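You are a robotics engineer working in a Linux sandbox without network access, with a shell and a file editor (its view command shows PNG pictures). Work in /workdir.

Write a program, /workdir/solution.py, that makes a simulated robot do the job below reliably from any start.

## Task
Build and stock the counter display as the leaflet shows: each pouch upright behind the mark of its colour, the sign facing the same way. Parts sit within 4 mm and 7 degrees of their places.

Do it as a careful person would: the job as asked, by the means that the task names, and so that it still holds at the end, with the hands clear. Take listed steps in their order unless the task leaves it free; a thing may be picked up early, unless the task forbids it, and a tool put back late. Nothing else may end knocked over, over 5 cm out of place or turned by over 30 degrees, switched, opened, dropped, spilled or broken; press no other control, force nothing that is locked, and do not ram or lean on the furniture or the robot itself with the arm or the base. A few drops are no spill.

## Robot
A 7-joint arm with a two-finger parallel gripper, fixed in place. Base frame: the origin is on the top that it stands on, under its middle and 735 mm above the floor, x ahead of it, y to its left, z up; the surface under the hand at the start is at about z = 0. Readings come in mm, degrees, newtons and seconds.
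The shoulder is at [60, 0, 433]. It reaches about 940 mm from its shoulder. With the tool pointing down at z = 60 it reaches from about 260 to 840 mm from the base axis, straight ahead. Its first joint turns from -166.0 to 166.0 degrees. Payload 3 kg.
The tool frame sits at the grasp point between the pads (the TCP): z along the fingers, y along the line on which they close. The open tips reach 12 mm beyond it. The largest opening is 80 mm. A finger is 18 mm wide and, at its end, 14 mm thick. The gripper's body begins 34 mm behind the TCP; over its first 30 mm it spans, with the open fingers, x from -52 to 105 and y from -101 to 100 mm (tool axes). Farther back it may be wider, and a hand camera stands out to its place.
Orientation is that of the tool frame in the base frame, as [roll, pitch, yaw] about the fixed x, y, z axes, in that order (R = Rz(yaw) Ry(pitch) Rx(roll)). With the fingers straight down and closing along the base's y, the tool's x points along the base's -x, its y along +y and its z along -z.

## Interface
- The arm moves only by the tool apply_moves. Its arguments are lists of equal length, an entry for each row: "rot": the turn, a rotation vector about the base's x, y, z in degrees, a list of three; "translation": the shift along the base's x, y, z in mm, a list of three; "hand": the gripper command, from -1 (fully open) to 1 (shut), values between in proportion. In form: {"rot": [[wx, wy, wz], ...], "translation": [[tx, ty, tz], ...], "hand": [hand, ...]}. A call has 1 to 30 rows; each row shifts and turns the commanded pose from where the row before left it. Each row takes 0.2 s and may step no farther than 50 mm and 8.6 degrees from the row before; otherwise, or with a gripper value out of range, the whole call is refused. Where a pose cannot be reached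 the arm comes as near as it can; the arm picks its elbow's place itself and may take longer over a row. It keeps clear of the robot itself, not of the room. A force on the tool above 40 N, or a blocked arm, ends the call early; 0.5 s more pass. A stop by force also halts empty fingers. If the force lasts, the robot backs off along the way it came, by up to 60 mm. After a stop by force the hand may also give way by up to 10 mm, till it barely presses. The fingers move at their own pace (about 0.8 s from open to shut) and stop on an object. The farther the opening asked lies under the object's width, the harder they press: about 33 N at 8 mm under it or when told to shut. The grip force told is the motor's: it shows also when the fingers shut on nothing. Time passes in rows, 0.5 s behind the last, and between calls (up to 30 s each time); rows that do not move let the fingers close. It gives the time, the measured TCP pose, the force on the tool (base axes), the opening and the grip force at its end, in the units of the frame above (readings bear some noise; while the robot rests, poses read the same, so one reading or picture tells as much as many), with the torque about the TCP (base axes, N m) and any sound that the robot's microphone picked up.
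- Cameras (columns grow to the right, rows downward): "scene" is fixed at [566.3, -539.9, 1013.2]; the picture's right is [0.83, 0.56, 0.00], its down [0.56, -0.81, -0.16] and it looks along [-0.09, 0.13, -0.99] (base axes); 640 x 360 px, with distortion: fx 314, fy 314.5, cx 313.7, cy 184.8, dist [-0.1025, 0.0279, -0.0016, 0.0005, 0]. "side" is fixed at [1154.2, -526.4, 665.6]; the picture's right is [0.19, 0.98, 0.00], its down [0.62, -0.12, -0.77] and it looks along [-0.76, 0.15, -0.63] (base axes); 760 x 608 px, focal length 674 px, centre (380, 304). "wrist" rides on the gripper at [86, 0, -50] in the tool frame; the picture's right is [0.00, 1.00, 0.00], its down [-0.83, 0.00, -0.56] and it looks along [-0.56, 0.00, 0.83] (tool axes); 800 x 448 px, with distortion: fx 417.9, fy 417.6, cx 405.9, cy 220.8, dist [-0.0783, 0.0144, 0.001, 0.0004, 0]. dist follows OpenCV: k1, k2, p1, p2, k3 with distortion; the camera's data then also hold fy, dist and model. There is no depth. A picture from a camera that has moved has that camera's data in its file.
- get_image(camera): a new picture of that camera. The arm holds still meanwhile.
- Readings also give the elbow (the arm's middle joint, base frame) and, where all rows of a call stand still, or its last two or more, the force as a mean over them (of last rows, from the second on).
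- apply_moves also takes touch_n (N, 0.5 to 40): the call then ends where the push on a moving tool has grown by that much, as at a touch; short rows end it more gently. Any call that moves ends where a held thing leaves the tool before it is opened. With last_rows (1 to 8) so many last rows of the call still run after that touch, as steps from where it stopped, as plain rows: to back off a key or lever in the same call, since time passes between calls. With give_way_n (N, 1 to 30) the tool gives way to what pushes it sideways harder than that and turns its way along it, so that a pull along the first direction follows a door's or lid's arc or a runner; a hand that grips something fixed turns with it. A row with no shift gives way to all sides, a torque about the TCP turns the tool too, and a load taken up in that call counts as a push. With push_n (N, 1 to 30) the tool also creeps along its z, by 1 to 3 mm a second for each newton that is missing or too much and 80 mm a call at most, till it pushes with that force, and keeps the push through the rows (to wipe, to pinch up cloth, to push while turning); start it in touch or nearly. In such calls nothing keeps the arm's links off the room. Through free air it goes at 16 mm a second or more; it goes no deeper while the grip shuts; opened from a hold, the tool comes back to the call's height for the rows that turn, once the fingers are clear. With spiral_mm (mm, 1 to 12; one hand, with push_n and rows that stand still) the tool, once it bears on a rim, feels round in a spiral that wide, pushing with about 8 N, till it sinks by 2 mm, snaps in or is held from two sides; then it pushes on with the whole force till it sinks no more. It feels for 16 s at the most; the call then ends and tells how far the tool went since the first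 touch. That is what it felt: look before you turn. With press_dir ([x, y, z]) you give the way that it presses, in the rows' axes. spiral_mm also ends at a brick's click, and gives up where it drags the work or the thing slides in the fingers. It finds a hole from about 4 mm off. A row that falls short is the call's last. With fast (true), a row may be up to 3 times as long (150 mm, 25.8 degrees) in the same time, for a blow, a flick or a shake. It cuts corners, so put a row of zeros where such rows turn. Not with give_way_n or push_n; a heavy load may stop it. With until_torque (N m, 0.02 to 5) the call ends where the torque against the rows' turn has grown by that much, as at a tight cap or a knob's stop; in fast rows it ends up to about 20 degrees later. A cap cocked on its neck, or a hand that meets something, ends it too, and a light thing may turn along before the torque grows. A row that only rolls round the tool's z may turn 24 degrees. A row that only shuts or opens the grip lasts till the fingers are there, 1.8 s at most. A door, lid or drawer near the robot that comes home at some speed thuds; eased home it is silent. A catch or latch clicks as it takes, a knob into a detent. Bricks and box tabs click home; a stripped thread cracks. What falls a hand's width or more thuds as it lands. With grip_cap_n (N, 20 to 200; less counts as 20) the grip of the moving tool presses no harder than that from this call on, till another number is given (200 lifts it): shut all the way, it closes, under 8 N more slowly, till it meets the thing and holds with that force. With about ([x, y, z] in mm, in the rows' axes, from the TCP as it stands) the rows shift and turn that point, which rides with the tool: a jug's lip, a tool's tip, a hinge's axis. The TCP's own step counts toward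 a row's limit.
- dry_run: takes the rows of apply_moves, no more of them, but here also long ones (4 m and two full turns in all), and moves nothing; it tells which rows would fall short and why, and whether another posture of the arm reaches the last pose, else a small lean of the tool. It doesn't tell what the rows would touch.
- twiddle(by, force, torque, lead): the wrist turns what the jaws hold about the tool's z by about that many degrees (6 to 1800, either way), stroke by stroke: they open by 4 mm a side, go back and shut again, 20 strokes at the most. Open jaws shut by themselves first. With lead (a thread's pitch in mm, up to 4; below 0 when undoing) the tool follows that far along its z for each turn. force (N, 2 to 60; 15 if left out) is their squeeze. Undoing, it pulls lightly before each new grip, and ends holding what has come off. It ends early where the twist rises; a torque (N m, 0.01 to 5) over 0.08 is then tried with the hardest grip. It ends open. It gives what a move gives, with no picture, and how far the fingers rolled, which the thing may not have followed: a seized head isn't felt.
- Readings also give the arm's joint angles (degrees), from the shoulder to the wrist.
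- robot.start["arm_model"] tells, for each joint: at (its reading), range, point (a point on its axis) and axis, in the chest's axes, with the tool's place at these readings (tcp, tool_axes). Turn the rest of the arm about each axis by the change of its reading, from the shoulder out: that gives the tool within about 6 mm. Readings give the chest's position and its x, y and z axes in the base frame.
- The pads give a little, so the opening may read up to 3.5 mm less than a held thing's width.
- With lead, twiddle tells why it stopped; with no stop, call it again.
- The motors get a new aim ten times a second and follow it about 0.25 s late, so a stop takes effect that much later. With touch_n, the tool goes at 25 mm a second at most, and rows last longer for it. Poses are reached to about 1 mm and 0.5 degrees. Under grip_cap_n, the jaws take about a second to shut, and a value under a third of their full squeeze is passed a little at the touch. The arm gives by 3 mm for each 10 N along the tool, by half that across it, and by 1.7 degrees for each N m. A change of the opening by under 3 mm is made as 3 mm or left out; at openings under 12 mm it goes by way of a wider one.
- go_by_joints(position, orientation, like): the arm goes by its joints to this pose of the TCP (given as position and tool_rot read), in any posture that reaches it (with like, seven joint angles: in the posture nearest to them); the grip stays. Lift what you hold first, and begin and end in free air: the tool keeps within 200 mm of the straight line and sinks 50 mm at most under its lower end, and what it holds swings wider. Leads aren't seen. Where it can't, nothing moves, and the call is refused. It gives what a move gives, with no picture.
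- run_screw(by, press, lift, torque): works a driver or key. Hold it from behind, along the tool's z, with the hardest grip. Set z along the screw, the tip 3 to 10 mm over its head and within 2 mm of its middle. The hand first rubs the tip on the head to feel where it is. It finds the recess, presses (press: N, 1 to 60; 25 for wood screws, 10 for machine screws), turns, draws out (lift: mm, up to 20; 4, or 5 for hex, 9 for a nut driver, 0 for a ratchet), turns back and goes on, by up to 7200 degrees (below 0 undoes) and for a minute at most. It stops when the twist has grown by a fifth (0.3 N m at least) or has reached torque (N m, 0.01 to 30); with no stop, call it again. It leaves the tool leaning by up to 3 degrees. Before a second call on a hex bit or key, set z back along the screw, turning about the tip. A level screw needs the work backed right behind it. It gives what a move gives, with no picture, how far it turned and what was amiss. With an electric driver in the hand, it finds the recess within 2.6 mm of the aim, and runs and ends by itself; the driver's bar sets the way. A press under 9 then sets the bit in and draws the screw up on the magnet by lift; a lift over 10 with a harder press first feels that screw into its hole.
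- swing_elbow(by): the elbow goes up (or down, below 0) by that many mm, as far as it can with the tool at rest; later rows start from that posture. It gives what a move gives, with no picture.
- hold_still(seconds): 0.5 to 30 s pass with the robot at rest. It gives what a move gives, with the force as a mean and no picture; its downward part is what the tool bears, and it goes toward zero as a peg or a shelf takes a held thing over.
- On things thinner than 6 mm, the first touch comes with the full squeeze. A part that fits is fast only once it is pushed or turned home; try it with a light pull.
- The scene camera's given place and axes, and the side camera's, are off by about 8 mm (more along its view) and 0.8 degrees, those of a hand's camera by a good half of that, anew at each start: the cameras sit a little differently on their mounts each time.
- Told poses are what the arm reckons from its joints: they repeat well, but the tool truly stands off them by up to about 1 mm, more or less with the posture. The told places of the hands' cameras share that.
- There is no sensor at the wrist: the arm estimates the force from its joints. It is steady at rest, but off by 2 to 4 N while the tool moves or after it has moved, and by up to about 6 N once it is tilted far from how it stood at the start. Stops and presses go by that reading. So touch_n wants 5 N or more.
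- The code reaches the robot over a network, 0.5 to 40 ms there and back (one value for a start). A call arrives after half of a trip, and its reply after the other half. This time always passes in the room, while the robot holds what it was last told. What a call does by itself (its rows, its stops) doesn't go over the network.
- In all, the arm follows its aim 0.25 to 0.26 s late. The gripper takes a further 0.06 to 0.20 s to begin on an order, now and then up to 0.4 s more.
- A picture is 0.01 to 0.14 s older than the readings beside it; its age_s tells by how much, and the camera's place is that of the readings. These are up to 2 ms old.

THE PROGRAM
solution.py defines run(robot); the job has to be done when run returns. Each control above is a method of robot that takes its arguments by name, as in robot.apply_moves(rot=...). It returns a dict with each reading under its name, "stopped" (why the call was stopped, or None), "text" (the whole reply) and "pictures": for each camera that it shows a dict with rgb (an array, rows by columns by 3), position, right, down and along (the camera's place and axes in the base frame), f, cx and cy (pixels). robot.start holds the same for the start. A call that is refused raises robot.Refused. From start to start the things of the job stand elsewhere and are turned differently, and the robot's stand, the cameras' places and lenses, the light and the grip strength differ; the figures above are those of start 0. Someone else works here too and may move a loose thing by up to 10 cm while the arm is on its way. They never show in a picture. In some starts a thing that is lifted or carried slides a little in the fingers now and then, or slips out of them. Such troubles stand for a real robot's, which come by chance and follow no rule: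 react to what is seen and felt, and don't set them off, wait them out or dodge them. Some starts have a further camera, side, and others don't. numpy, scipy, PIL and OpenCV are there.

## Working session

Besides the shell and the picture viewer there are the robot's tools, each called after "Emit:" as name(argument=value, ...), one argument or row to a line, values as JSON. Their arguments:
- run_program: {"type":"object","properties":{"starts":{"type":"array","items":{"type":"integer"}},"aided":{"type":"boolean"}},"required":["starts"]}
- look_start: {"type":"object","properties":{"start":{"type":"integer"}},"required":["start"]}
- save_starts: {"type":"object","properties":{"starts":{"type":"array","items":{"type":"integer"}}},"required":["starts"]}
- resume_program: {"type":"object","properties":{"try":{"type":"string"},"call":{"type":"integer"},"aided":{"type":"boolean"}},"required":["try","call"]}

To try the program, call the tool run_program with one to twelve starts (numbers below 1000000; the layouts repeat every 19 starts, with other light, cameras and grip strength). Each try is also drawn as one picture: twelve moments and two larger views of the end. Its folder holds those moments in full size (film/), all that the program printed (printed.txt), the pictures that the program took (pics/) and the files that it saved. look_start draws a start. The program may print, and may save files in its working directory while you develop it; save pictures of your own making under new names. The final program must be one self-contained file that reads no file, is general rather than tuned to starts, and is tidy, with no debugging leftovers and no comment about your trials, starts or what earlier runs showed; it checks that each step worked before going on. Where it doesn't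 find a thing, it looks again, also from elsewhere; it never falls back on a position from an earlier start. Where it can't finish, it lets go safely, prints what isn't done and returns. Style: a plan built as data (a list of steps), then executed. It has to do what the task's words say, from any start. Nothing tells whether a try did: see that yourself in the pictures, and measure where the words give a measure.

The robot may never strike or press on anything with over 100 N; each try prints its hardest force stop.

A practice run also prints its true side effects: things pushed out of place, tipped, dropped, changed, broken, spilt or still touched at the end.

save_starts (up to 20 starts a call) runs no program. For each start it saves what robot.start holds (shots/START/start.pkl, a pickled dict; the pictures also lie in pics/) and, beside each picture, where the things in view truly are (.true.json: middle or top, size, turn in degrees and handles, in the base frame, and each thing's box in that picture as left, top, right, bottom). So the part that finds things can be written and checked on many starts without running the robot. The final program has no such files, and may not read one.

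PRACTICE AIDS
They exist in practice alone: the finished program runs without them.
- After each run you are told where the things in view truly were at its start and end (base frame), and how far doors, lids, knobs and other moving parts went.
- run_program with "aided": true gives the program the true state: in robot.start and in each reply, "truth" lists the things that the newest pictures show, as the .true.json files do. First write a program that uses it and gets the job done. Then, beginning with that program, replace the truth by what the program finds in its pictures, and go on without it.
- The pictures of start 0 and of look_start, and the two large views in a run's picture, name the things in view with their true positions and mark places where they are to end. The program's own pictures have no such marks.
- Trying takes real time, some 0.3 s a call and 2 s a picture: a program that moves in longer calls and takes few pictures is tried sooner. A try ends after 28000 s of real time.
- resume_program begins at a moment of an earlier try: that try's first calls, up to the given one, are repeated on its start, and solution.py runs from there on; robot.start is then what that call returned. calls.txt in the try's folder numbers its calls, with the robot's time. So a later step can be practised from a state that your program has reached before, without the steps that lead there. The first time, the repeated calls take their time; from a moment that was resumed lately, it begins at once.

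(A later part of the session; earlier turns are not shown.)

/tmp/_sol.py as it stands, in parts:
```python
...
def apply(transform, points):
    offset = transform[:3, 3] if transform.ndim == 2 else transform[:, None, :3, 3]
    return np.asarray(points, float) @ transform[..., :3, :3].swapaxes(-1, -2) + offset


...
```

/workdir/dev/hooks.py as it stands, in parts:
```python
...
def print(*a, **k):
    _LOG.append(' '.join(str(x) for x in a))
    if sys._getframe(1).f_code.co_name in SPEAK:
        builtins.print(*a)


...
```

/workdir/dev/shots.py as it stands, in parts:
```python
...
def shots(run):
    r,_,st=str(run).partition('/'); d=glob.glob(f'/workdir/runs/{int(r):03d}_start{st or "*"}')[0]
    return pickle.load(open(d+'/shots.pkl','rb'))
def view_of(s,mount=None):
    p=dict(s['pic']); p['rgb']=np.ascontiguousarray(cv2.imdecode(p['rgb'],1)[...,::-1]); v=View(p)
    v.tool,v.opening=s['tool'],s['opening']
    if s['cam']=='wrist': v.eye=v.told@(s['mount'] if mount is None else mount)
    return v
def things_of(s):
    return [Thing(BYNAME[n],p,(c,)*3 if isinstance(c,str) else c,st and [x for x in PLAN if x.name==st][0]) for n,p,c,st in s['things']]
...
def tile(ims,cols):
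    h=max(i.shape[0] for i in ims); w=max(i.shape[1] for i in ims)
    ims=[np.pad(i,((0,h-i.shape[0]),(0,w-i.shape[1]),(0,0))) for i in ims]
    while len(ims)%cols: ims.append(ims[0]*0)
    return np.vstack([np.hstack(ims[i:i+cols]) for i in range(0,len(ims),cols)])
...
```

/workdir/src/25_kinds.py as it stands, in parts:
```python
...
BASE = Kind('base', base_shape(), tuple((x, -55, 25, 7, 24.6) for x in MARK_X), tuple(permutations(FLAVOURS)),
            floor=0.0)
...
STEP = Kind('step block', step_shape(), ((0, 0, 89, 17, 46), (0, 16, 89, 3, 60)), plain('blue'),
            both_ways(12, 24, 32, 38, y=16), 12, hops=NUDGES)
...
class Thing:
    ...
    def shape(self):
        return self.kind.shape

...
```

```bash
cd /workdir; cut -c1-190 runs/014_start7/log.txt | grep -v "^    fit fit \['\(rail\|pouch\|sign\)" | sed -n '1,200p' | awk 'NR<22 || NR>58' | head -110
```

```text
[0] t=0.0 survey
    lead [ 372.87 -321.9    11.99] of [(0.88, 420, -342), (0.85, 320, -302), (0.58, 440, -287), (0.57, 400, -397), (0.57, 340, -247)]
    fit spot_display ['base'] v[1] d=[ 1.4   3.59  6.26  0.03 -0.03 -1.95] s=0.39 n=407 sd=[0.13 0.18 0.6  0.56 0.29 0.1 ]
    fit spot_display ['base'] v[1] d=[ 0.47 -0.9   6.33  0.15 -0.05  2.02] s=0.97 n=496 sd=[0.06 0.11 0.21 0.11 0.12 0.05]
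    fit spot_display ['base'] v[1] d=[ 0.86 -0.63  6.44  0.08 -0.02  2.03] s=0.54 n=496 sd=[0.35 0.37 0.74 0.24 0.23 0.12]
    fit spot_display ['base'] v[1] d=[ 1.84  3.75  5.7  -0.79 -0.07 -2.03] s=0.34 n=390 sd=[0.15 0.16 0.5  0.57 0.47 0.16]
    mount [-4.04  0.53  7.05  0.19 -0.17  0.34] quality 1.00 views 6 base [ 430.24 -338.14    0.11   -0.1    -0.04 -110.37]
    lead [ 698.42 -420.25   48.65] of [(0.89, 620, -362), (0.88, 390, -292), (0.87, 780, -437), (0.87, 355, -392), (0.82, 700, -362)]
[43] t=69.4 spot_parts
    fit fit ['step block'] v[9, 10, 11] d=[ 0.    0.22  0.64 -0.4   0.    0.  ] s=0.96 n=676 sd=[0.08 0.04 0.1  0.07 0.1  0.04]
    missing {'sign': 1, 'rail': 3, 'side': 2} cpu 20.2
    lead [ 121.77 -421.9    26.56] of [(0.7, 110, -402), (0.67, 135, -437), (0.63, 140, -477), (0.45, 120, -362), (0.45, 120, -362)]
[55] t=111.1 spot_parts
    fit fit ['side'] v[13, 14, 15] d=[ 0.12 -0.06 -0.11  0.04  0.08 -0.  ] s=0.92 n=544 sd=[0.06 0.04 0.13 0.05 0.08 0.07]
    fit fit ['side'] v[13, 14, 15] d=[ 0.08  0.02 -0.18 -0.01  0.05 -0.  ] s=0.87 n=520 sd=[0.07 0.04 0.13 0.05 0.08 0.07]
    missing {} cpu 16.8
    missing {} cpu 55.4
[55] t=111.1 select left side
    grasp [  0.  12. 109.] z [ 0.    0.37 -0.93] x [0.   0.93 0.37] lean 0 cost 3.2 at [ 157.85 -256.84    5.82] seat [-95.2   0.   10. ] cpu 4.5
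[55] t=111.1 take
    fit fit ['side'] v[16] d=[ 0.4   0.81 -0.09  0.21  0.25 -0.11] s=0.94 n=240 sd=[0.08 0.06 0.43 0.06 0.1  0.08]
    fit fit ['base'] v[27] d=[ 0.31  0.35 -0.29 -0.7   0.1  -0.05] s=0.97 n=358 sd=[0.07 0.05 0.13 0.12 0.08 0.04]
  [125] apply_moves t=238.1 p=[402.5, -428.8, 106.3] F=[-1.5, -0.6, 0.0] o=5.6 j=[-90, 44, 25, 126, -67, 0, -166] stop=stopped in row 12: the force on the tool changed by as much  []
    held display side v28 off [-1.97  1.13 -0.86] tilt 1 o=5.6
    fit measure_grip ['side'] v[28] d=[ 0.79  0.35  0.33 -0.48 -0.65 -0.07] s=0.89 n=85 sd=[0.24 0.32 0.55 0.14 0.05 0.35]
    fit measure_grip ['side'] v[28] d=[ 0.43  0.46  0.32 -0.89 -1.09 -0.01] s=0.96 n=87 sd=[1.94 0.36 4.55 0.16 0.05 0.38]
    fit fit ['base'] v[28] d=[-0.   -0.02 -0.2  -0.57  0.08  0.04] s=0.96 n=331 sd=[0.07 0.04 0.11 0.11 0.07 0.03]
[127] t=239.1 release
[129] t=242.0 inspect
    fit fit ['base'] v[29] d=[-0.2   0.99 -0.31  0.02  0.13 -0.05] s=0.93 n=151 sd=[0.12 0.11 0.36 0.26 0.23 0.08]
    fit judge ['side'] v[29] d=[-0.1  -0.1   1.12 -0.   -0.38 -0.26] s=0.93 n=193 sd=[0.14 0.07 0.38 0.07 0.3  0.38]
[134] t=253.3 select step block
    grasp [-24.    16.    65.64] z [ 0.14 -0.   -0.99] x [ 0.99 -0.    0.14] lean 0 cost 10.1 at [ 713.86 -493.93    6.64] seat [ 0.  8. 16.] cpu 1.1
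[134] t=253.3 take
    fit fit ['step block'] v[30] d=[ 0.66  0.47  1.07 -0.33  0.01  0.08] s=0.96 n=200 sd=[0.1  0.06 0.18 0.12 0.26 0.05]
    fit fit ['step block'] v[31] d=[-0.07 -0.45  1.23 -0.02 -0.09  0.04] s=0.83 n=111 sd=[0.27 0.05 0.13 0.07 0.16 0.06]
EVENT     held blue step block v32 off [ 2.07  1.97 -0.87] tilt 1 o=5.6
    fit measure_grip ['step block'] v[32] d=[ 0.03  1.21 -0.2   0.8   0.03  0.3 ] s=0.91 n=100 sd=[0.59 0.05 0.13 0.05 0.12 0.05]
    fit measure_grip ['step block'] v[32] d=[-0.2   1.88  3.52 -1.28  0.06 -0.01] s=0.82 n=101 sd=[2.99 0.06 0.43 0.05 0.16 0.06]
[150] t=279.0 seat step block
EVENT     held blue step block v33 off [-0.62  1.06 -3.83] tilt 3 o=5.6
    fit measure_grip ['step block'] v[33] d=[-0.06  1.62  0.38  0.57 -0.04  0.34] s=0.66 n=103 sd=[0.59 0.05 0.24 0.04 0.34 0.04]
    fit measure_grip ['step block'] v[33] d=[-0.2   1.73  1.52  0.65 -3.02  0.41] s=0.95 n=105 sd=[2.99 0.05 0.59 0.04 0.14 0.05]
    fit fit ['base'] v[33] d=[ 0.91 -1.19 -0.01  0.09 -0.04  0.01] s=1.00 n=174 sd=[0.15 0.08 0.31 0.2  0.16 0.06]
EVENT     held blue step block v34 off [ 2.09  1.42 -0.93] tilt 0 o=5.6
    fit measure_grip ['step block'] v[34] d=[-0.01 -0.23  0.06 -0.02 -0.05  0.06] s=0.95 n=103 sd=[0.59 0.05 0.16 0.04 0.13 0.05]
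    fit measure_grip ['step block'] v[34] d=[ 0.02 -0.23  0.06 -0.03 -0.07  0.06] s=0.95 n=103 sd=[2.98 0.05 0.6  0.04 0.14 0.05]
    fit fit ['base'] v[34] d=[-0.27  0.14  0.13 -0.09 -0.08 -0.01] s=0.99 n=247 sd=[0.16 0.07 0.24 0.16 0.15 0.06]
  [165] apply_moves t=305.3 p=[463.4, -325.0, 172.9] F=[-1.1, 3.3, -1.3] o=5.6 j=[-36, 22, -2, 134, -27, 24, -83] stop=stopped in row 24: the force on the tool changed by as much  []
EVENT     held blue step block v35 off [8.94 0.66 9.72] tilt 18 o=5.6
    fit measure_grip ['step block'] v[35] d=[-0.06  0.13  0.32 -0.59  0.02  0.59] s=0.53 n=105 sd=[0.59 0.06 0.3  0.05 0.39 0.05]
    fit measure_grip ['step block'] v[35] d=[ 0.17 -0.32 -6.05 -0.88  5.33  0.43] s=0.55 n=102 sd=[2.99 0.07 0.3  0.05 0.45 0.05]
Setback: the step block is not in the hand as it was
[167] t=306.3 survey
EVENT     held blue step block v36 off [9.38 1.3  8.78] tilt 15 o=5.6
    fit measure_grip ['step block'] v[36] d=[-0.   -1.76  0.08 -0.35 -0.    0.45] s=0.48 n=102 sd=[0.59 0.08 0.28 0.07 0.4  0.05]
    fit measure_grip ['step block'] v[36] d=[ 0.36 -1.83 -0.12 -0.42  1.61  0.42] s=0.51 n=102 sd=[2.99 0.1  0.52 0.08 1.29 0.06]
Setback: the step block is not in the hand as it was
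[171] t=312.7 put_back
  [173] apply_moves t=318.6 p=[690.6, -476.6, 313.7] F=[-1.2, 1.0, -2.0] o=0.0 j=[-73, 66, 64, 65, -54, 69, -199] stop=stopped in row 3: the held thing left the tool; the commande []
Setback: a move was stopped: stopped in row 3: the held thing left the tool; the commanded pose is now the measured one
[174] t=319.5 survey
EVENT     moved v37 call 177 blue step block [752.0, -485.0, 39.0] yaw 3.0 tilt 1 from [716.0, -491.0, 37.0] yaw 1.0
    fit spot_display ['base'] v[37] d=[ 0.18  0.25 -0.75 -0.07 -0.15  1.59] s=0.97 n=277 sd=[0.09 0.11 0.27 0.16 0.22 0.07]
    fit spot_display ['base'] v[37] d=[-0.35  5.37  3.05 -0.25 -0.94  1.86] s=0.39 n=207 sd=[0.3  0.26 1.16 0.61 0.54 0.21]
    fit spot_display ['base'] v[37] d=[ 3.82  4.78  4.84  0.15  0.44 -2.39] s=0.42 n=197 sd=[0.25 0.24 1.08 0.61 0.66 0.21]
    fit spot_display ['base'] v[37] d=[  4.65 -10.18   1.51   1.02   1.34   1.26] s=0.39 n=242 sd=[0.68 0.13 0.93 0.42 0.29 0.11]
    fit fit ['base'] v[38, 39] d=[-0.94 -0.11  0.37 -0.08 -0.15  0.02] s=0.99 n=770 sd=[0.05 0.02 0.06 0.07 0.06 0.02]
    lead [ 712.05 -390.59   51.91] of [(1.0, 713, -431), (1.0, 712, -350), (1.0, 792, -430), (1.0, 632, -432), (1.0, 632, -351)]
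[196] t=355.2 spot_parts
    fit fit ['step block'] v[40, 41, 42] d=[-0.57  0.09  2.44 -0.18 -1.06 -0.  ] s=0.97 n=812 sd=[0.07 0.03 0.09 0.07 0.09 0.03]
    missing {'sign': 1, 'rail': 3} cpu 12.9
    lead [ 136.82 -413.65   28.17] of [(1.0, 130, -354), (1.0, 144, -473), (1.0, 139, -433), (1.0, 134, -394)]
[207] t=388.0 spot_parts
    missing {} cpu 8.6
    missing {} cpu 25.6
[207] t=388.0 select step block
Setback: no step block can be taken
[207] t=388.0 survey
    fit spot_display ['base'] v[46] d=[ 0.71  0.06 -0.7  -0.02 -0.19  1.58] s=0.97 n=277 sd=[0.09 0.11 0.28 0.16 0.22 0.08]
    fit spot_display ['base'] v[46] d=[-0.8   5.15 -0.1  -0.44  0.39  1.81] s=0.44 n=172 sd=[0.33 0.3  1.31 0.58 0.68 0.21]
    fit spot_display ['base'] v[46] d=[ 2.8   4.21  1.   -0.42 -0.24 -2.23] s=0.41 n=228 sd=[0.21 0.21 0.91 0.67 0.49 0.18]
    fit spot_display ['base'] v[46] d=[ 5.62 11.09  9.05  0.09  0.22 -0.08] s=0.39 n=236 sd=[1.13 0.31 1.08 0.63 0.45 0.13]
    fit fit ['base'] v[47, 48] d=[-0.7   0.16  0.15 -0.05 -0.15  0.02] s=0.99 n=769 sd=[0.05 0.02 0.06 0.07 0.06 0.02]
    lead [ 717.39 -404.41   50.03] of [(1.0, 713, -431), (1.0, 712, -350), (1.0, 633, -433), (1.0, 631, -351), (1.0, 792, -430)]
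[228] t=428.6 spot_parts
    fit fit ['step block'] v[49, 50, 51] d=[-0.54  0.05  1.82 -0.1  -1.03 -0.  ] s=0.98 n=726 sd=[0.09 0.04 0.11 0.07 0.09 0.04]
    missing {'sign': 1, 'rail': 3} cpu 14.4
    lead [ 136.75 -413.84   28.46] of [(1.0, 129, -354), (1.0, 144, -473), (1.0, 139, -433), (1.0, 134, -394)]
[239] t=463.2 spot_parts
    missing {} cpu 8.4
    missing {} cpu 27.1
[239] t=463.2 select step block
Setback: no step block can be taken
[239] t=463.2 survey
    fit spot_display ['base'] v[55] d=[ 0.8   0.05 -0.7  -0.   -0.21  1.57] s=0.98 n=276 sd=[0.09 0.12 0.28 0.16 0.22 0.08]
    fit spot_display ['base'] v[55] d=[-0.89  5.68  4.15  0.76 -0.81  1.71] s=0.38 n=214 sd=[0.31 0.26 1.23 0.6  0.59 0.22]
    fit spot_display ['base'] v[55] d=[ 2.76  4.29  1.4  -0.3  -0.06 -2.29] s=0.42 n=193 sd=[0.27 0.27 1.19 0.72 0.67 0.23]
    fit spot_display ['base'] v[55] d=[ 7.02 -9.68  1.21 -0.02 -0.26  0.42] s=0.36 n=262 sd=[0.72 0.15 1.02 0.39 0.28 0.12]
    fit fit ['base'] v[56, 57] d=[-0.87 -0.23  0.29 -0.12 -0.16  0.05] s=0.99 n=771 sd=[0.06 0.02 0.06 0.07 0.06 0.02]
    lead [ 717.36 -404.49   49.84] of [(1.0, 712, -431), (1.0, 632, -351), (1.0, 712, -350), (1.0, 791, -349), (1.0, 632, -433)]
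[260] t=505.5 spot_parts
    fit fit ['step block'] v[58, 59, 60] d=[-0.55  0.04  2.03 -0.08 -1.05 -0.  ] s=0.95 n=735 sd=[0.09 0.04 0.11 0.07 0.09 0.04]
    missing {'sign': 1, 'rail': 3} cpu 13.4
    lead [ 136.67 -413.55   28.29] of [(1.0, 129, -354), (1.0, 144, -473), (1.0, 134, -394), (1.0, 139, -433)]
[271] t=539.9 spot_parts
    missing {} cpu 8.1
    missing {} cpu 26.7
[271] t=539.9 select step block
Setback: no step block can be taken
```

View /workdir/runs/014_start7/film.png

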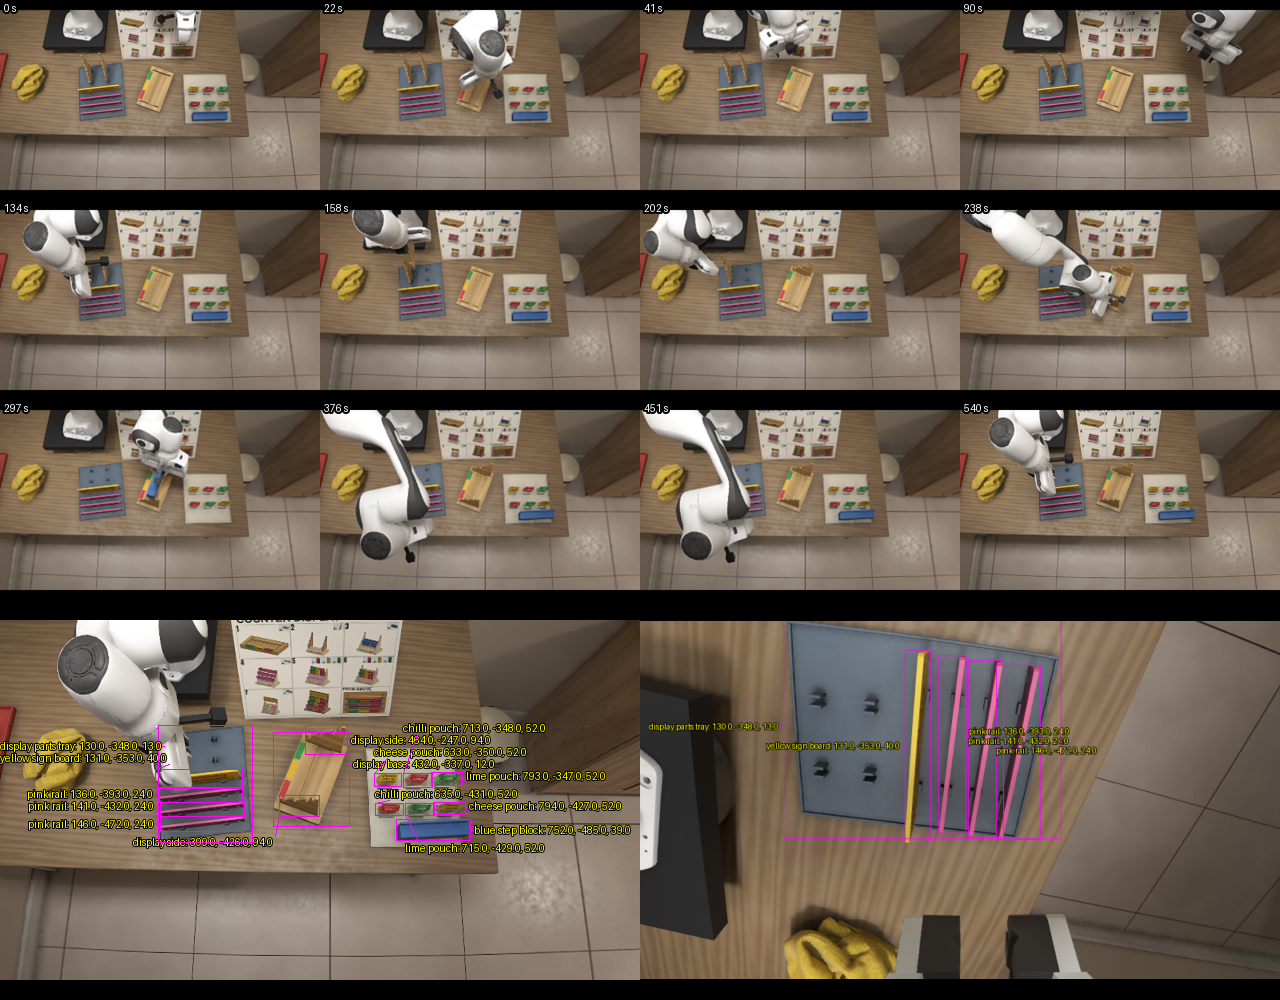

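```bash
cd /workdir; cut -c1-170 runs/014_start8/log.txt | sed -n '/select step block/,$p' | grep -v "sd=\[.*xx" | sed 's/ sd=.*//' | head -150
```

```text
[157] t=275.1 select step block
    grasp [32.  16.  61.5] z [ 0.  0. -1.] x [-1.  0. -0.] lean 0 cost 3.0 at [ 703.98 -400.27    6.21] seat [ 0.  8. 16.] cpu 1.7
[157] t=275.1 take
    fit fit ['step block'] v[34] d=[-0.54 -0.37 -0.33 -0.01 -0.1   0.01] s=1.00 n=309
    fit fit ['step block'] v[35] d=[-0.02 -0.17  0.37 -0.23 -0.07  0.06] s=0.75 n=112
    held blue step block v36 off [-0.11 -0.06 -0.23] tilt 0 o=5.7
    fit measure_grip ['step block'] v[36] d=[-0.   -1.15 -0.23  0.16 -0.24 -0.14] s=0.80 n=75
    fit measure_grip ['step block'] v[36] d=[-0.04 -1.13 -0.38  0.07 -0.3  -0.17] s=0.79 n=75
[173] t=297.0 seat step block
EVENT     held blue step block v37 off [ 1.2   1.57 -3.88] tilt 4 o=5.5
    fit measure_grip ['step block'] v[37] d=[ 0.   -1.6   0.3  -0.09 -0.27  0.13] s=0.55 n=75
    fit measure_grip ['step block'] v[37] d=[-0.05 -1.3   0.8  -0.03 -4.34 -0.11] s=0.86 n=74
    fit fit ['base'] v[37] d=[-0.34 -0.   -0.13  0.02  0.02  0.03] s=0.99 n=148
    held blue step block v38 off [-1.24  1.21 -0.64] tilt 0 o=5.5
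    fit measure_grip ['step block'] v[38] d=[-0.    0.33  0.01 -0.1  -0.08  0.  ] s=0.88 n=74
    fit measure_grip ['step block'] v[38] d=[ 0.01  0.33 -0.02 -0.11 -0.09 -0.01] s=0.86 n=74
    fit fit ['base'] v[38] d=[ 0.03  0.09 -0.05  0.01  0.04  0.01] s=1.00 n=204
  [188] apply_moves t=330.0 p=[467.1, -269.3, 78.9] F=[-0.4, -0.2, 0.7] o=5.5 j=[-33, 34, -1, 132, -8, 17, -27] stop=stopped in row 6: the force on the tool changed by as
    held blue step block v39 off [-1.21  0.51 -0.53] tilt 0 o=5.5
    fit measure_grip ['step block'] v[39] d=[ 0.01  0.05 -0.15 -0.05 -0.22 -0.04] s=0.89 n=74
    fit measure_grip ['step block'] v[39] d=[ 0.01  0.07 -0.28 -0.11 -0.28 -0.07] s=0.89 n=74
    fit fit ['base'] v[39] d=[ 0.62  0.05 -0.02 -0.22 -0.07 -0.03] s=0.94 n=177
[190] t=331.0 release
[192] t=333.8 inspect
    fit fit ['base'] v[40] d=[-0.28 -0.08 -0.31  0.12 -0.06  0.03] s=1.00 n=304
    fit judge ['step block'] v[40] d=[-0.97  0.41  0.46  0.74  0.34  0.11] s=0.93 n=256
[197] t=341.0 select front rail
    grasp [-8.  0. 24.] z [ 0.  0. -1.] x [-1.  0. -0.] lean 0 cost 0.2 at [ 200.44 -437.1     6.25] seat [  0. -40.  30.] cpu 4.8
[197] t=341.0 take
    fit fit ['rail'] v[41] d=[-1.76  0.89  0.06  0.13  0.03  0.03] s=0.68 n=229
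    fit fit ['rail'] v[42] d=[ 0.   -0.01  0.2   0.    0.08 -0.01] s=0.97 n=88
EVENT     held pink rail v43 off [-41.59   0.41   0.58] tilt 0 o=5.5
    fit measure_grip ['rail'] v[43] d=[-0.   -1.45 -0.7  -0.1   0.27 -0.07] s=1.00 n=42
    fit measure_grip ['rail'] v[43] d=[-0.02 -1.44 -1.13 -0.17 -0.03 -0.06] s=1.00 n=42
[213] t=366.3 seat front rail
EVENT     held pink rail v44 off [-41.89   1.63  -0.54] tilt 0 o=5.5
    fit measure_grip ['rail'] v[44] d=[-0.   -1.39 -0.57 -0.1   0.13 -0.04] s=0.95 n=44
    fit measure_grip ['rail'] v[44] d=[-0.05 -1.25 -1.98 -0.14 -1.31 -0.18] s=0.98 n=42
    fit fit ['base'] v[44] d=[-0.42 -0.38  0.45  0.16  0.16  0.02] s=1.00 n=104
EVENT     held pink rail v45 off [-41.01   1.45   0.27] tilt 0 o=5.5
    fit measure_grip ['rail'] v[45] d=[-0.   -1.4  -0.85 -0.1   0.23 -0.14] s=0.98 n=44
    fit measure_grip ['rail'] v[45] d=[-0.05 -1.35 -1.81 -0.15 -0.46 -0.17] s=1.00 n=42
    fit fit ['base'] v[45] d=[ 0.4   0.29 -0.19  0.07  0.02 -0.  ] s=1.00 n=117
  [224] apply_moves t=384.4 p=[429.0, -333.7, 58.3] F=[1.5, -0.4, 1.8] o=5.5 j=[-48, 39, 3, 131, -13, 11, -32] stop=stopped in row 22: the force on the tool changed by as
EVENT     held pink rail v46 off [-41.7    1.1    5.08] tilt 8 o=5.5
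    fit measure_grip ['rail'] v[46] d=[ 0.01 -1.31  0.06 -0.11  0.03  0.43] s=0.57 n=42
    fit measure_grip ['rail'] v[46] d=[-0.09 -1.45 -2.32 -0.17  7.92 -0.04] s=0.85 n=40
    fit fit ['base'] v[46] d=[ 0.02 -0.18  0.15  0.01  0.08 -0.07] s=0.95 n=85
  [230] apply_moves t=390.7 p=[429.4, -333.7, 69.5] F=[2.3, 0.2, -1.1] o=5.5 j=[-57, 38, 10, 135, -12, 2, -38] stop=stopped in row 6: the force on the tool changed by as 
EVENT     held pink rail v47 off [-41.08   1.45  -0.97] tilt 1 o=5.5
    fit measure_grip ['rail'] v[47] d=[-0.01  0.38 -0.08  0.01  0.13 -0.13] s=0.95 n=40
    fit measure_grip ['rail'] v[47] d=[ 0.04  0.31  0.41  0.03  0.76 -0.05] s=1.00 n=40
    fit fit ['base'] v[47] d=[ 0.18  0.36 -0.12  0.05  0.1   0.08] s=0.91 n=95
  [236] apply_moves t=395.8 p=[431.1, -333.1, 69.5] F=[1.0, 0.1, -1.0] o=5.5 j=[-57, 38, 11, 135, -11, 2, -38] stop=stopped in row 6: the force on the tool changed by as 
EVENT     held pink rail v48 off [-40.79   1.32  -0.49] tilt 1 o=5.5
    fit measure_grip ['rail'] v[48] d=[-0.14  0.43 -0.97  0.03  0.62 -0.22] s=0.85 n=40
    fit measure_grip ['rail'] v[48] d=[ 0.    0.36 -0.59  0.03  1.17 -0.12] s=0.97 n=40
    fit fit ['base'] v[48] d=[ 0.   -0.03  0.19 -0.01  0.05  0.03] s=0.88 n=95
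  [242] apply_moves t=401.6 p=[426.2, -334.5, 65.3] F=[1.4, -0.4, -0.9] o=5.5 j=[-59, 39, 12, 135, -12, 1, -39] stop=stopped in row 8: the force on the tool changed by as
EVENT     held pink rail v49 off [-40.78   1.01   0.81] tilt 5 o=5.5
    fit measure_grip ['rail'] v[49] d=[-0.14  0.03 -0.85 -0.13  0.52 -0.69] s=0.64 n=36
    fit measure_grip ['rail'] v[49] d=[ 0.   -0.17  0.04  0.01  3.9   0.11] s=0.94 n=36
    fit fit ['base'] v[49] d=[0.   0.11 0.15 0.02 0.16 0.02] s=0.83 n=77
  [247] apply_moves t=407.4 p=[431.4, -334.5, 64.2] F=[1.3, 1.6, 1.1] o=5.5 j=[-63, 40, 15, 136, -12, -3, -40] stop=stopped in row 10: the force on the tool changed by as
EVENT     held pink rail v50 off [-40.98   1.06   1.97] tilt 5 o=5.5
    fit measure_grip ['rail'] v[50] d=[-0.09 -1.42 -0.41 -0.06  0.22  0.18] s=0.41 n=34
    fit measure_grip ['rail'] v[50] d=[-0.21 -0.47 -1.8  -0.16  6.22 -0.23] s=0.56 n=18
Setback: the rail is not in the hand as it was
[249] t=408.4 survey
EVENT     held pink rail v51 off [-40.7    1.3    1.83] tilt 26 o=5.5
    fit measure_grip ['rail'] v[51] d=[0.03 0.76 0.15 0.31 0.03 0.65] s=0.47 n=34
    fit measure_grip ['rail'] v[51] d=[ 0.07  0.79  0.91  0.09  4.8  -0.05] s=0.87 n=30
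    fit spot_display ['base'] v[51] d=[-0.42 -0.76 -0.15 -0.31 -0.03  0.39] s=0.98 n=195
    fit spot_display ['base'] v[51] d=[-0.08  1.19 -0.69 -0.29 -0.06  0.4 ] s=0.50 n=176
    fit spot_display ['base'] v[51] d=[ 0.19 -0.11 -7.68 -0.04  0.07 -3.08] s=0.33 n=216
    fit spot_display ['base'] v[51] d=[ 4.15  1.76 -0.52  0.05 -0.03  0.23] s=0.33 n=60
EVENT     held pink rail v52 off [-40.62   0.11  -0.25] tilt 26 o=5.5
    fit measure_grip ['rail'] v[52] d=[-0.21  1.34  0.27  0.08 -0.08 -0.08] s=0.83 n=30
    fit measure_grip ['rail'] v[52] d=[ 0.06  1.31  0.29  0.14  0.01 -0.08] s=0.79 n=28
  [259] go_by_joints t=426.7 p=[403.5, -436.6, 374.1] F=[2.1, 0.6, 0.2] o=0.0 j=[-47, 7, -3, 118, -8, 59, -56] stop=the held thing left the tool; the commanded pose is no
Setback: a swing was stopped: the held thing left the tool; the commanded pose is now the measured one
[260] t=427.7 survey
EVENT     moved v53 call 263 pink rail [480.0, -434.0, 8.0] yaw 7.0 tilt 90 from [158.0, -434.0, 24.0] yaw -1.0
    fit spot_display ['base'] v[53] d=[ 0.06  0.37 -0.74 -0.09 -0.04  0.42] s=0.99 n=242
    fit spot_display ['base'] v[53] d=[ 1.92  4.4   2.62 -0.07 -0.04  0.15] s=0.43 n=182
    fit spot_display ['base'] v[53] d=[ 0.88  5.65 -1.55  0.1  -0.02  1.06] s=0.44 n=175
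    fit spot_display ['base'] v[53] d=[-5.03 -7.91 -5.05  0.42  0.54 -2.96] s=0.34 n=242
    fit fit ['base'] v[54, 55] d=[ 0.65  0.12 -0.32  0.18  0.01 -0.05] s=1.00 n=454
    lead [ 173.56 -356.14   29.61] of [(1.0, 201, -397), (1.0, 625, -335), (1.0, 628, -254), (1.0, 705, -338), (1.0, 708, -257)]
[283] t=459.9 spot_parts
    fit fit ['sign'] v[56, 57, 58] d=[-0.02 -0.07  0.41  0.11 -0.04 -0.  ] s=0.95 n=671
    fit fit ['rail'] v[56, 57, 58] d=[-0.02 -0.06  0.34  0.18 -0.06  0.  ] s=0.96 n=508
    fit fit ['rail'] v[56, 57, 58] d=[-0.03 -0.01  0.28  0.03 -0.06  0.  ] s=0.90 n=608
    missing {'rail': 1, 'pouch': 6} cpu 10.9
    lead [ 708.8  -297.52   51.78] of [(1.0, 201, -397), (1.0, 625, -335), (1.0, 628, -254), (1.0, 705, -338), (1.0, 708, -257)]
[292] t=488.1 spot_parts
    fit fit ['pouch'] v[59, 60, 61] d=[ 0.04  0.02 -0.17 -0.   -0.02  0.04] s=0.68 n=100
    fit fit ['pouch'] v[59, 60, 61] d=[-0.01  0.07 -0.01 -0.08 -0.02  0.03] s=0.76 n=99
    fit fit ['pouch'] v[59, 60, 61] d=[-0.04  0.07  0.69 -0.13  0.01  0.16] s=0.78 n=99
    fit fit ['pouch'] v[59, 60, 61] d=[-0.02 -0.03  0.03 -0.02  0.01 -0.04] s=0.56 n=100
    fit fit ['pouch'] v[59, 60, 61] d=[-0.   -0.05  0.21  0.06 -0.   -0.05] s=0.55 n=100
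    fit fit ['pouch'] v[59, 60, 61] d=[-0.01  0.   -0.48 -0.01 -0.03  0.03] s=0.66 n=97
    missing {'rail': 1} cpu 9.3
    lead [ 476.73 -432.09   23.84] of [(1.0, 201, -397), (1.0, 160, -356), (0.75, 152, -347), (0.7, 152, -387), (0.48, 467, -422)]
[302] t=516.2 spot_parts
    missing {'rail': 1} cpu 2.6
    lead [  45.82 -364.13   24.15] of [(1.0, 201, -397), (1.0, 160, -356), (0.75, 152, -347), (0.7, 152, -387), (0.48, 467, -422)]
[314] t=539.2 spot_parts
    missing {'rail': 1} cpu 1.7
    lead [ 209.82 -423.13   21.07] of [(1.0, 201, -397), (1.0, 160, -356), (0.75, 152, -347), (0.71, 152, -387), (0.48, 467, -422)]
[326] t=561.3 spot_parts
    missing {'rail': 1} cpu 3.0
    lead [306.12 -64.29  10.59] of [(1.0, 201, -397), (1.0, 160, -356), (0.78, 152, -347), (0.74, 152, -387), (0.48, 467, -422)]
[336] t=580.4 spot_parts
    missing {'rail': 1} cpu 1.7
    lead [577.62 -59.13  11.07] of [(1.0, 201, -397), (1.0, 160, -356), (0.74, 152, -347), (0.7, 152, -387), (0.48, 467, -422)]
[346] t=598.6 spot_parts
    missing {'rail': 1} cpu 1.5
    missing {'rail': 1} cpu 41.1
[346] t=598.6 select front rail
    grasp [ 0.  0. 39.] z [ 0.  0. -1.] x [-1.  0. -0.] lean 0 cost 2.9 at [ 159.01 -395.89    6.28] seat [  0. -40.  30.] cpu 3.3
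[346] t=598.6 take
    fit fit ['rail'] v[82] d=[-0.12  0.12  0.04  0.19  0.    0.01] s=0.94 n=229
    fit fit ['rail'] v[83] d=[-0.    0.09 -0.09 -0.    0.1   0.  ] s=1.00 n=104
    held pink rail v84 off [-0.9   0.69 -0.  ] tilt 1 o=5.1
    fit measure_grip ['rail'] v[84] d=[-0.   -1.23 -0.42  0.03  0.14  0.03] s=0.97 n=40
    fit measure_grip ['rail'] v[84] d=[ 0.01 -1.23 -0.69  0.04  0.03  0.03] s=0.97 n=40
[361] t=626.0 seat front rail
    held pink rail v85 off [ 0.08  1.76 -0.22] tilt 1 o=5.1
    fit measure_grip ['rail'] v[85] d=[-0.   -1.14 -0.17  0.03 -0.01 -0.11] s=0.88 n=42
    fit measure_grip ['rail'] v[85] d=[-0.05 -1.05 -1.33  0.04 -1.14 -0.2 ] s=0.86 n=42
    fit fit ['base'] v[85] d=[-0.27  0.35 -0.32  0.17  0.11 -0.04] s=1.00 n=150
    held pink rail v86 off [-0.2   1.44 -0.37] tilt 1 o=5.1
    fit measure_grip ['rail'] v[86] d=[-0.   -1.17 -0.04  0.03 -0.01 -0.08] s=0.98 n=42
    fit measure_grip ['rail'] v[86] d=[-0.04 -1.09 -1.07  0.04 -0.97 -0.16] s=0.95 n=40
    fit fit ['base'] v[86] d=[-0.08 -0.28 -0.28  0.09 -0.05  0.07] s=1.00 n=133
    held pink rail v87 off [-0.7   1.19  0.06] tilt 0 o=5.1
    fit measure_grip ['rail'] v[87] d=[ 0.   -1.42  0.02  0.03  0.02 -0.01] s=0.98 n=42
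    fit measure_grip ['rail'] v[87] d=[ 0.01 -1.45  0.45  0.04  0.36  0.02] s=0.95 n=42
    fit fit ['base'] v[87] d=[-0.   -0.03 -0.08  0.05  0.05 -0.02] s=0.98 n=96
[374] t=646.6 release
[376] t=650.2 inspect
    fit fit ['base'] v[88] d=[ 0.01  0.13 -0.12  0.01 -0.03 -0.  ] s=1.00 n=326
    fit judge ['rail'] v[88] d=[ 0.3  -0.38 -0.09  0.08 -0.43 -0.14] s=0.97 n=202
[381] t=657.4 select middle rail
    grasp [ 0.  0. 36.] z [ 0.  0. -1.] x [-1.  0. -0.] lean 0 cost 3.6 at [ 159.45 -355.78    6.34] seat [ 0. -8. 70.] cpu 2.1
[381] t=657.4 take
    fit fit ['rail'] v[89] d=[-0.19  0.44 -0.02  0.22  0.01  0.02] s=0.95 n=229
    fit fit ['rail'] v[90] d=[-0.   -0.58 -0.07  0.01  0.08  0.  ] s=1.00 n=100
    held pink rail v91 off [-0.16 -0.43  0.  ] tilt 1 o=5.2
```

```bash
cd /workdir; python3 dev/shots.py 14/8 2 0.9 0 36 38 84 86 && cp /tmp/v.png /tmp/v1.png; for r in runs/012_start*; do echo $r; grep -A12 "select step block" $r/log.txt | grep -E "grasp|held" | cut -c1-100; done
```

```text
runs/012_start4
    grasp [32.  16.  64.5] z [ 0.  0. -1.] x [-1.  0. -0.] lean 0 cost 3.3 at [ 65.11 490.01   5.99]
    held blue step block v35 off [-0.34  0.27 -0.56] tilt 0 o=5.5
    held blue step block v36 off [ 0.19  0.93 -0.52] tilt 1 o=5.5
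runs/012_start5
    grasp [32.  16.  61.5] z [ 0.  0. -1.] x [-1.  0. -0.] lean 0 cost 2.5 at [358.84 319.62   5.49]
    held blue step block v35 off [-1.04 -0.21 -0.4 ] tilt 0 o=5.8
    held blue step block v36 off [-0.38 -0.56 -0.28] tilt 1 o=5.8
runs/012_start6
    grasp [32.  16.  61.5] z [ 0.  0. -1.] x [-1.  0. -0.] lean 0 cost 3.2 at [ 597.24 -469.07    6.
    held blue step block v35 off [-0.44 -0.22 -0.56] tilt 0 o=5.6
    held blue step block v36 off [-0.34  0.57 -0.73] tilt 0 o=5.6
runs/012_start7
runs/012_start8
    grasp [32.  16.  61.5] z [ 0.  0. -1.] x [-1.  0. -0.] lean 0 cost 3.9 at [ 703.36 -400.87    5.
    held blue step block v35 off [-0.75  0.31  0.36] tilt 0 o=5.7
    held blue step block v36 off [-0.07  0.84 -0.72] tilt 1 o=5.7
runs/012_start9
    grasp [-32.   16.   64.5] z [-0.  0. -1.] x [ 1. -0. -0.] lean 0 cost 8.3 at [ 733.47 -431.25   
    held blue step block v35 off [-0.34 -0.04 -0.87] tilt 0 o=5.5
    held blue step block v36 off [-0.97  0.23 -0.73] tilt 0 o=5.5
```

View /tmp/v1.png

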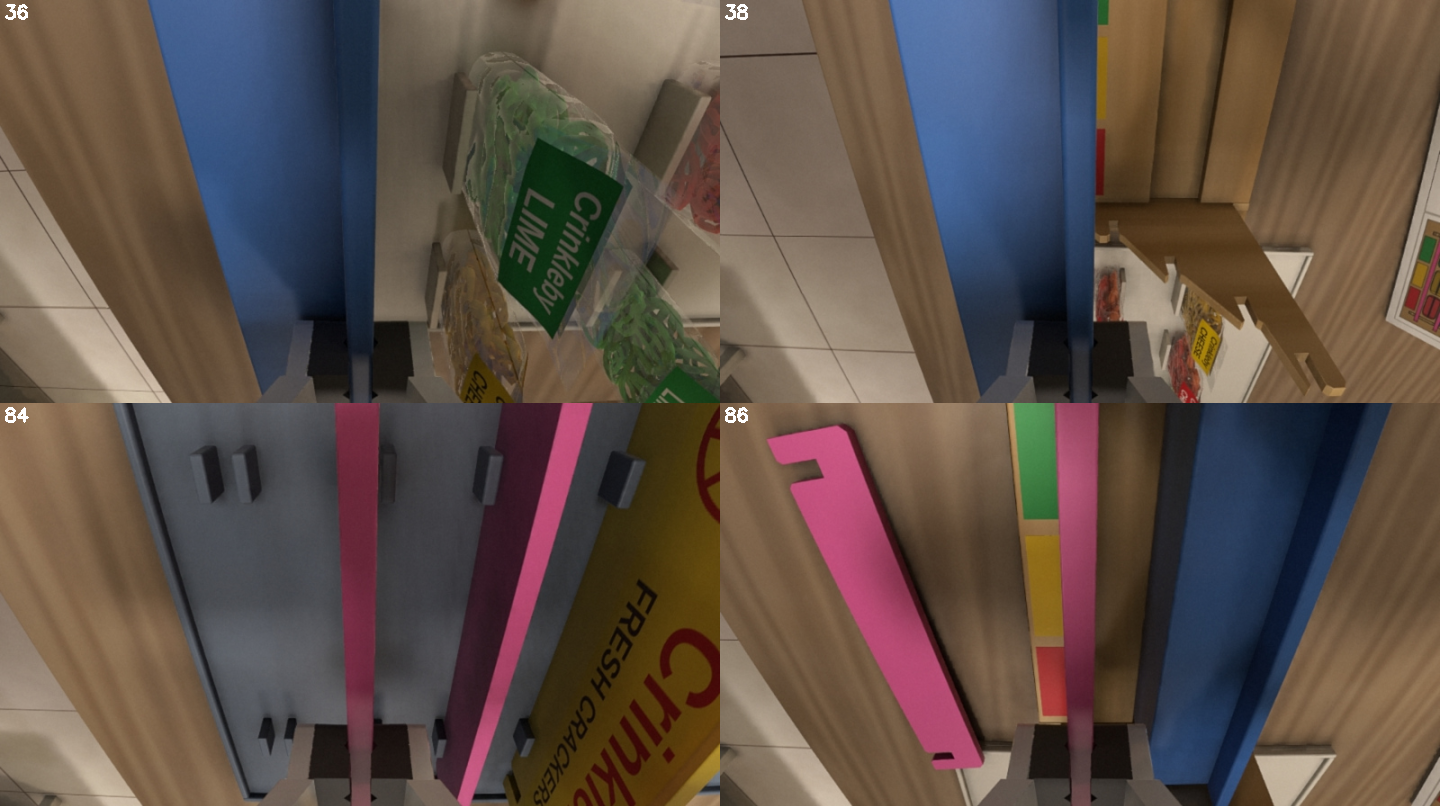

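```bash
cd /workdir; cat > /tmp/tx.py <<'E'
import sys; sys.path.insert(0,'/workdir/dev')
from shots import *
S=shots('14/8'); ims=[]
for n in (36,37,38,84,85,86):
    v=view_of(S[n]); L=np.log(v.rgb.astype(np.float32).mean(2)+5)
    h=cv2.GaussianBlur(L,(0,0),2)-cv2.GaussianBlur(L,(0,0),8)
    im=np.clip(128+h*6000,0,255).astype(np.uint8)[:,130:530]
    ims.append(cv2.cvtColor(im,cv2.COLOR_GRAY2BGR))
cv2.imwrite('/tmp/v.png',tile(ims,3))
E
python3 /tmp/tx.py
```

```text
(no output)
```

View /tmp/v.png

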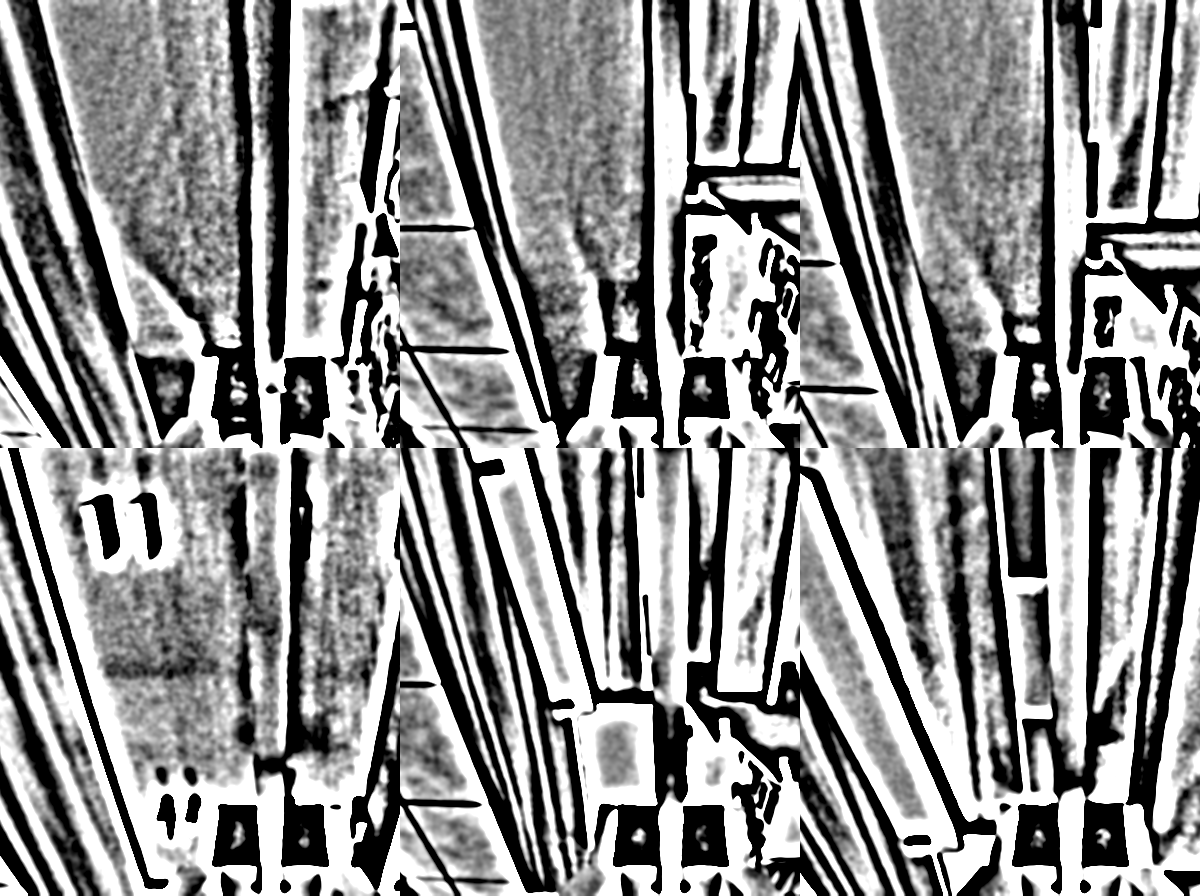

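```bash
cd /workdir; cat > /tmp/tx.py <<'E'
import sys; sys.path.insert(0,'/workdir/dev')
from shots import *
for run,ns in (('14/7',range(30,37)),('14/8',range(34,41))):
  S=shots(run)
  for n in ns:
    s=S[n]; T=things_of(s); b=[t for t in T if t.kind is BASE][0]
    tr={t['name']:t for t in s['truth']}
    st=tr.get('blue step block'); tb=tr.get('display base')
    print(n,'in tool',apply(inv(s['tool']),st['centre']),st['tilt'],st['yaw'],'| base true-mine in base frame',tb and apply(inv(b.pose),tb['centre'])[:2], 'tool pitch',s['tool'][:3,2], s['held'] and apply(inv(s['held'][1]),STEP.shape.middle))
print(st)
E
python3 /tmp/tx.py
```

```text
30 in tool [-26.36  -3.33 169.8 ] 0 1.0 | base true-mine in base frame [-1.66  0.2 ] tool pitch [ 0.23 -0.26 -0.94] None
31 in tool [16.18 13.82 68.16] 0 1.0 | base true-mine in base frame [-1.66  0.2 ] tool pitch [ 0.14 -0.   -0.99] None
32 in tool [20.86 14.03 38.89] 1 1.0 | base true-mine in base frame [-1.66  0.2 ] tool pitch [ 0.14 -0.   -0.99] [18.93 16.   37.74]
33 in tool [17.76 15.66 41.45] 3 -110.0 | base true-mine in base frame [-1.66  0.2 ] tool pitch [-0.06 -0.12 -0.99] [18.89 16.78 37.75]
34 in tool [18.48 16.   41.67] 0 -110.0 | base true-mine in base frame [-2.55  1.39] tool pitch [-0.08 -0.17 -0.98] [16.6  17.42 40.37]
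35 in tool [27.17 16.74 32.62] 18 -110.0 | base true-mine in base frame [-2.29  1.23] tool pitch [-0.08 -0.18 -0.98] [16.53 17.22 40.45]
36 in tool [27.43 16.09 33.62] 15 160.0 | base true-mine in base frame [-2.29  1.23] tool pitch [-0.13  0.05 -0.99] [16.53 17.22 40.45]
34 in tool [-27.47  -0.68 169.52] 0 -2.0 | base true-mine in base frame [-0.83  1.03] tool pitch [-0.1  -0.1  -0.99] None
35 in tool [ 32.43 -15.12  60.45] 0 -2.0 | base true-mine in base frame [-0.83  1.03] tool pitch [-0. -0. -1.] None
36 in tool [ 32.11 -16.06  30.83] 0 -2.0 | base true-mine in base frame [-0.83  1.03] tool pitch [-0. -0. -1.] [ 32.  -16.   30.6]
37 in tool [ 30.62 -15.76  34.33] 4 0.0 | base true-mine in base frame [-0.83  1.03] tool pitch [-0.01  0.   -1.  ] [ 31.83 -17.32  30.45]
38 in tool [ 30.71 -16.13  34.47] 0 0.0 | base true-mine in base frame [-0.49  1.03] tool pitch [-0.07  0.   -1.  ] [ 29.52 -17.34  33.74]
39 in tool [ 30.64 -16.45  34.44] 0 0.0 | base true-mine in base frame [-0.52  0.93] tool pitch [-0.08 -0.01 -1.  ] [ 29.47 -16.95  33.82]
40 in tool [-37.4    0.18 190.37] 0 0.0 | base true-mine in base frame [-1.13  0.88] tool pitch [-0.09 -0.11 -0.99] None
{'name': 'blue step block', 'centre': [434.0, -286.0, 47.0], 'size': [181.0, 38.0, 62.0], 'yaw': 0.0, 'tilt': 0, 'foot_top_z': [16.0, 78.0]}
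```

```bash
cd /workdir; cut -c1-170 runs/014_start8/log.txt | sed 's/ sd=.*//' | head -42 | tail -35; python3 dev/shots.py 14/8 3 0.55 1 $(python3 dev/shots.py 14/8 1 1 0 | grep find_parts | head -6 | cut -d' ' -f1)
```

```text
    lead [ 472.91 -330.43   51.8 ] of [(0.87, 482, -352), (0.86, 367, -357), (0.85, 782, -332), (0.83, 622, -247), (0.82, 427, -357)]
[43] t=72.0 spot_parts
    fit fit ['sign'] v[9, 10, 11] d=[-0.08  0.08  0.26 -0.14  0.    0.  ] s=0.66 n=487
    fit fit ['rail'] v[9, 10, 11] d=[-0.06  0.02  0.25 -0.07 -0.06 -0.01] s=0.73 n=404
    fit fit ['rail'] v[9, 10, 11] d=[ 0.04 -0.03  0.24  0.12  0.   -0.  ] s=0.73 n=423
    fit fit ['rail'] v[9, 10, 11] d=[-0.03 -0.1   0.19  0.23  0.   -0.01] s=0.64 n=420
    fit fit ['side'] v[9, 10, 11] d=[-0.03 -0.07  0.02  0.05 -0.02  0.01] s=0.85 n=279
    fit fit ['pouch'] v[9, 10, 11] d=[ 0.01  0.04 -0.29 -0.06  0.01  0.03] s=0.74 n=90
    fit fit ['pouch'] v[9, 10, 11] d=[ 0.01 -0.01 -0.08  0.01 -0.01  0.12] s=0.85 n=94
    fit fit ['pouch'] v[9, 10, 11] d=[-0.    0.05 -0.22 -0.07 -0.02  0.03] s=0.78 n=90
    fit fit ['pouch'] v[9, 10, 11] d=[ 0.03 -0.04 -0.14  0.04  0.01  0.11] s=0.75 n=86
    fit fit ['pouch'] v[9, 10, 11] d=[ 0.02  0.16 -0.   -0.    0.03 -0.21] s=0.34 n=55
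    fit fit ['pouch'] v[9, 10, 11] d=[ 0.01  0.01 -0.01 -0.   -0.    0.06] s=0.34 n=59
    fit fit ['step block'] v[9, 10, 11] d=[-0.02 -0.13  0.21  0.25 -0.03 -0.  ] s=0.96 n=558
    missing {'sign': 1, 'rail': 1, 'side': 1, 'pouch': 2} cpu 20.9
    lead [ 709.89 -313.04   51.24] of [(0.87, 482, -352), (0.87, 367, -357), (0.84, 782, -332), (0.83, 617, -252), (0.82, 427, -357)]
[53] t=112.9 spot_parts
    fit fit ['pouch'] v[13, 14, 15] d=[-0.04  0.04  0.46 -0.05 -0.02  0.04] s=0.67 n=99
    fit fit ['pouch'] v[13, 14, 15] d=[-0.03  0.01 -1.06 -0.02 -0.04  0.07] s=0.83 n=90
    missing {'sign': 1, 'rail': 1, 'side': 1} cpu 16.5
    lead [ 143.74 -357.62   30.45] of [(0.75, 152, -347), (0.71, 152, -387), (0.65, 157, -312), (0.65, 157, -312), (0.64, 157, -432)]
[65] t=150.7 spot_parts
    fit fit ['sign'] v[17, 18, 19] d=[-0.01 -0.11  0.35  0.19 -0.02  0.  ] s=0.96 n=741
    fit fit ['rail'] v[17, 18, 19] d=[-0.01 -0.11  0.24  0.36 -0.03 -0.  ] s=0.95 n=682
    fit fit ['side'] v[17, 18, 19] d=[ 0.1   0.1  -0.11 -0.06  0.07 -0.  ] s=0.93 n=539
    missing {} cpu 14.0
    missing {} cpu 74.7
[65] t=150.7 select left side
    grasp [ 0.   4.  95.5] z [ 0.    0.37 -0.93] x [0.   0.93 0.37] lean 0 cost 3.1 at [ 200.92 -223.88    6.02] seat [-95.2   0.   10. ] cpu 3.4
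[65] t=150.7 take
    fit fit ['side'] v[20] d=[ 0.22 -0.7  -0.09 -0.02  0.03 -0.1 ] s=0.95 n=221
    fit fit ['side'] v[21] d=[-0.22  0.19  0.44 -0.05  0.04  0.14] s=0.95 n=151
    held display side v22 off [-0.46  1.61 -0.01] tilt 0 o=5.5
    fit measure_grip ['side'] v[22] d=[ 0.24  0.44  0.13 -0.18  0.12  0.05] s=1.00 n=96
    fit measure_grip ['side'] v[22] d=[-0.42  0.42  1.77 -0.19  0.1   0.09] s=1.00 n=94
```

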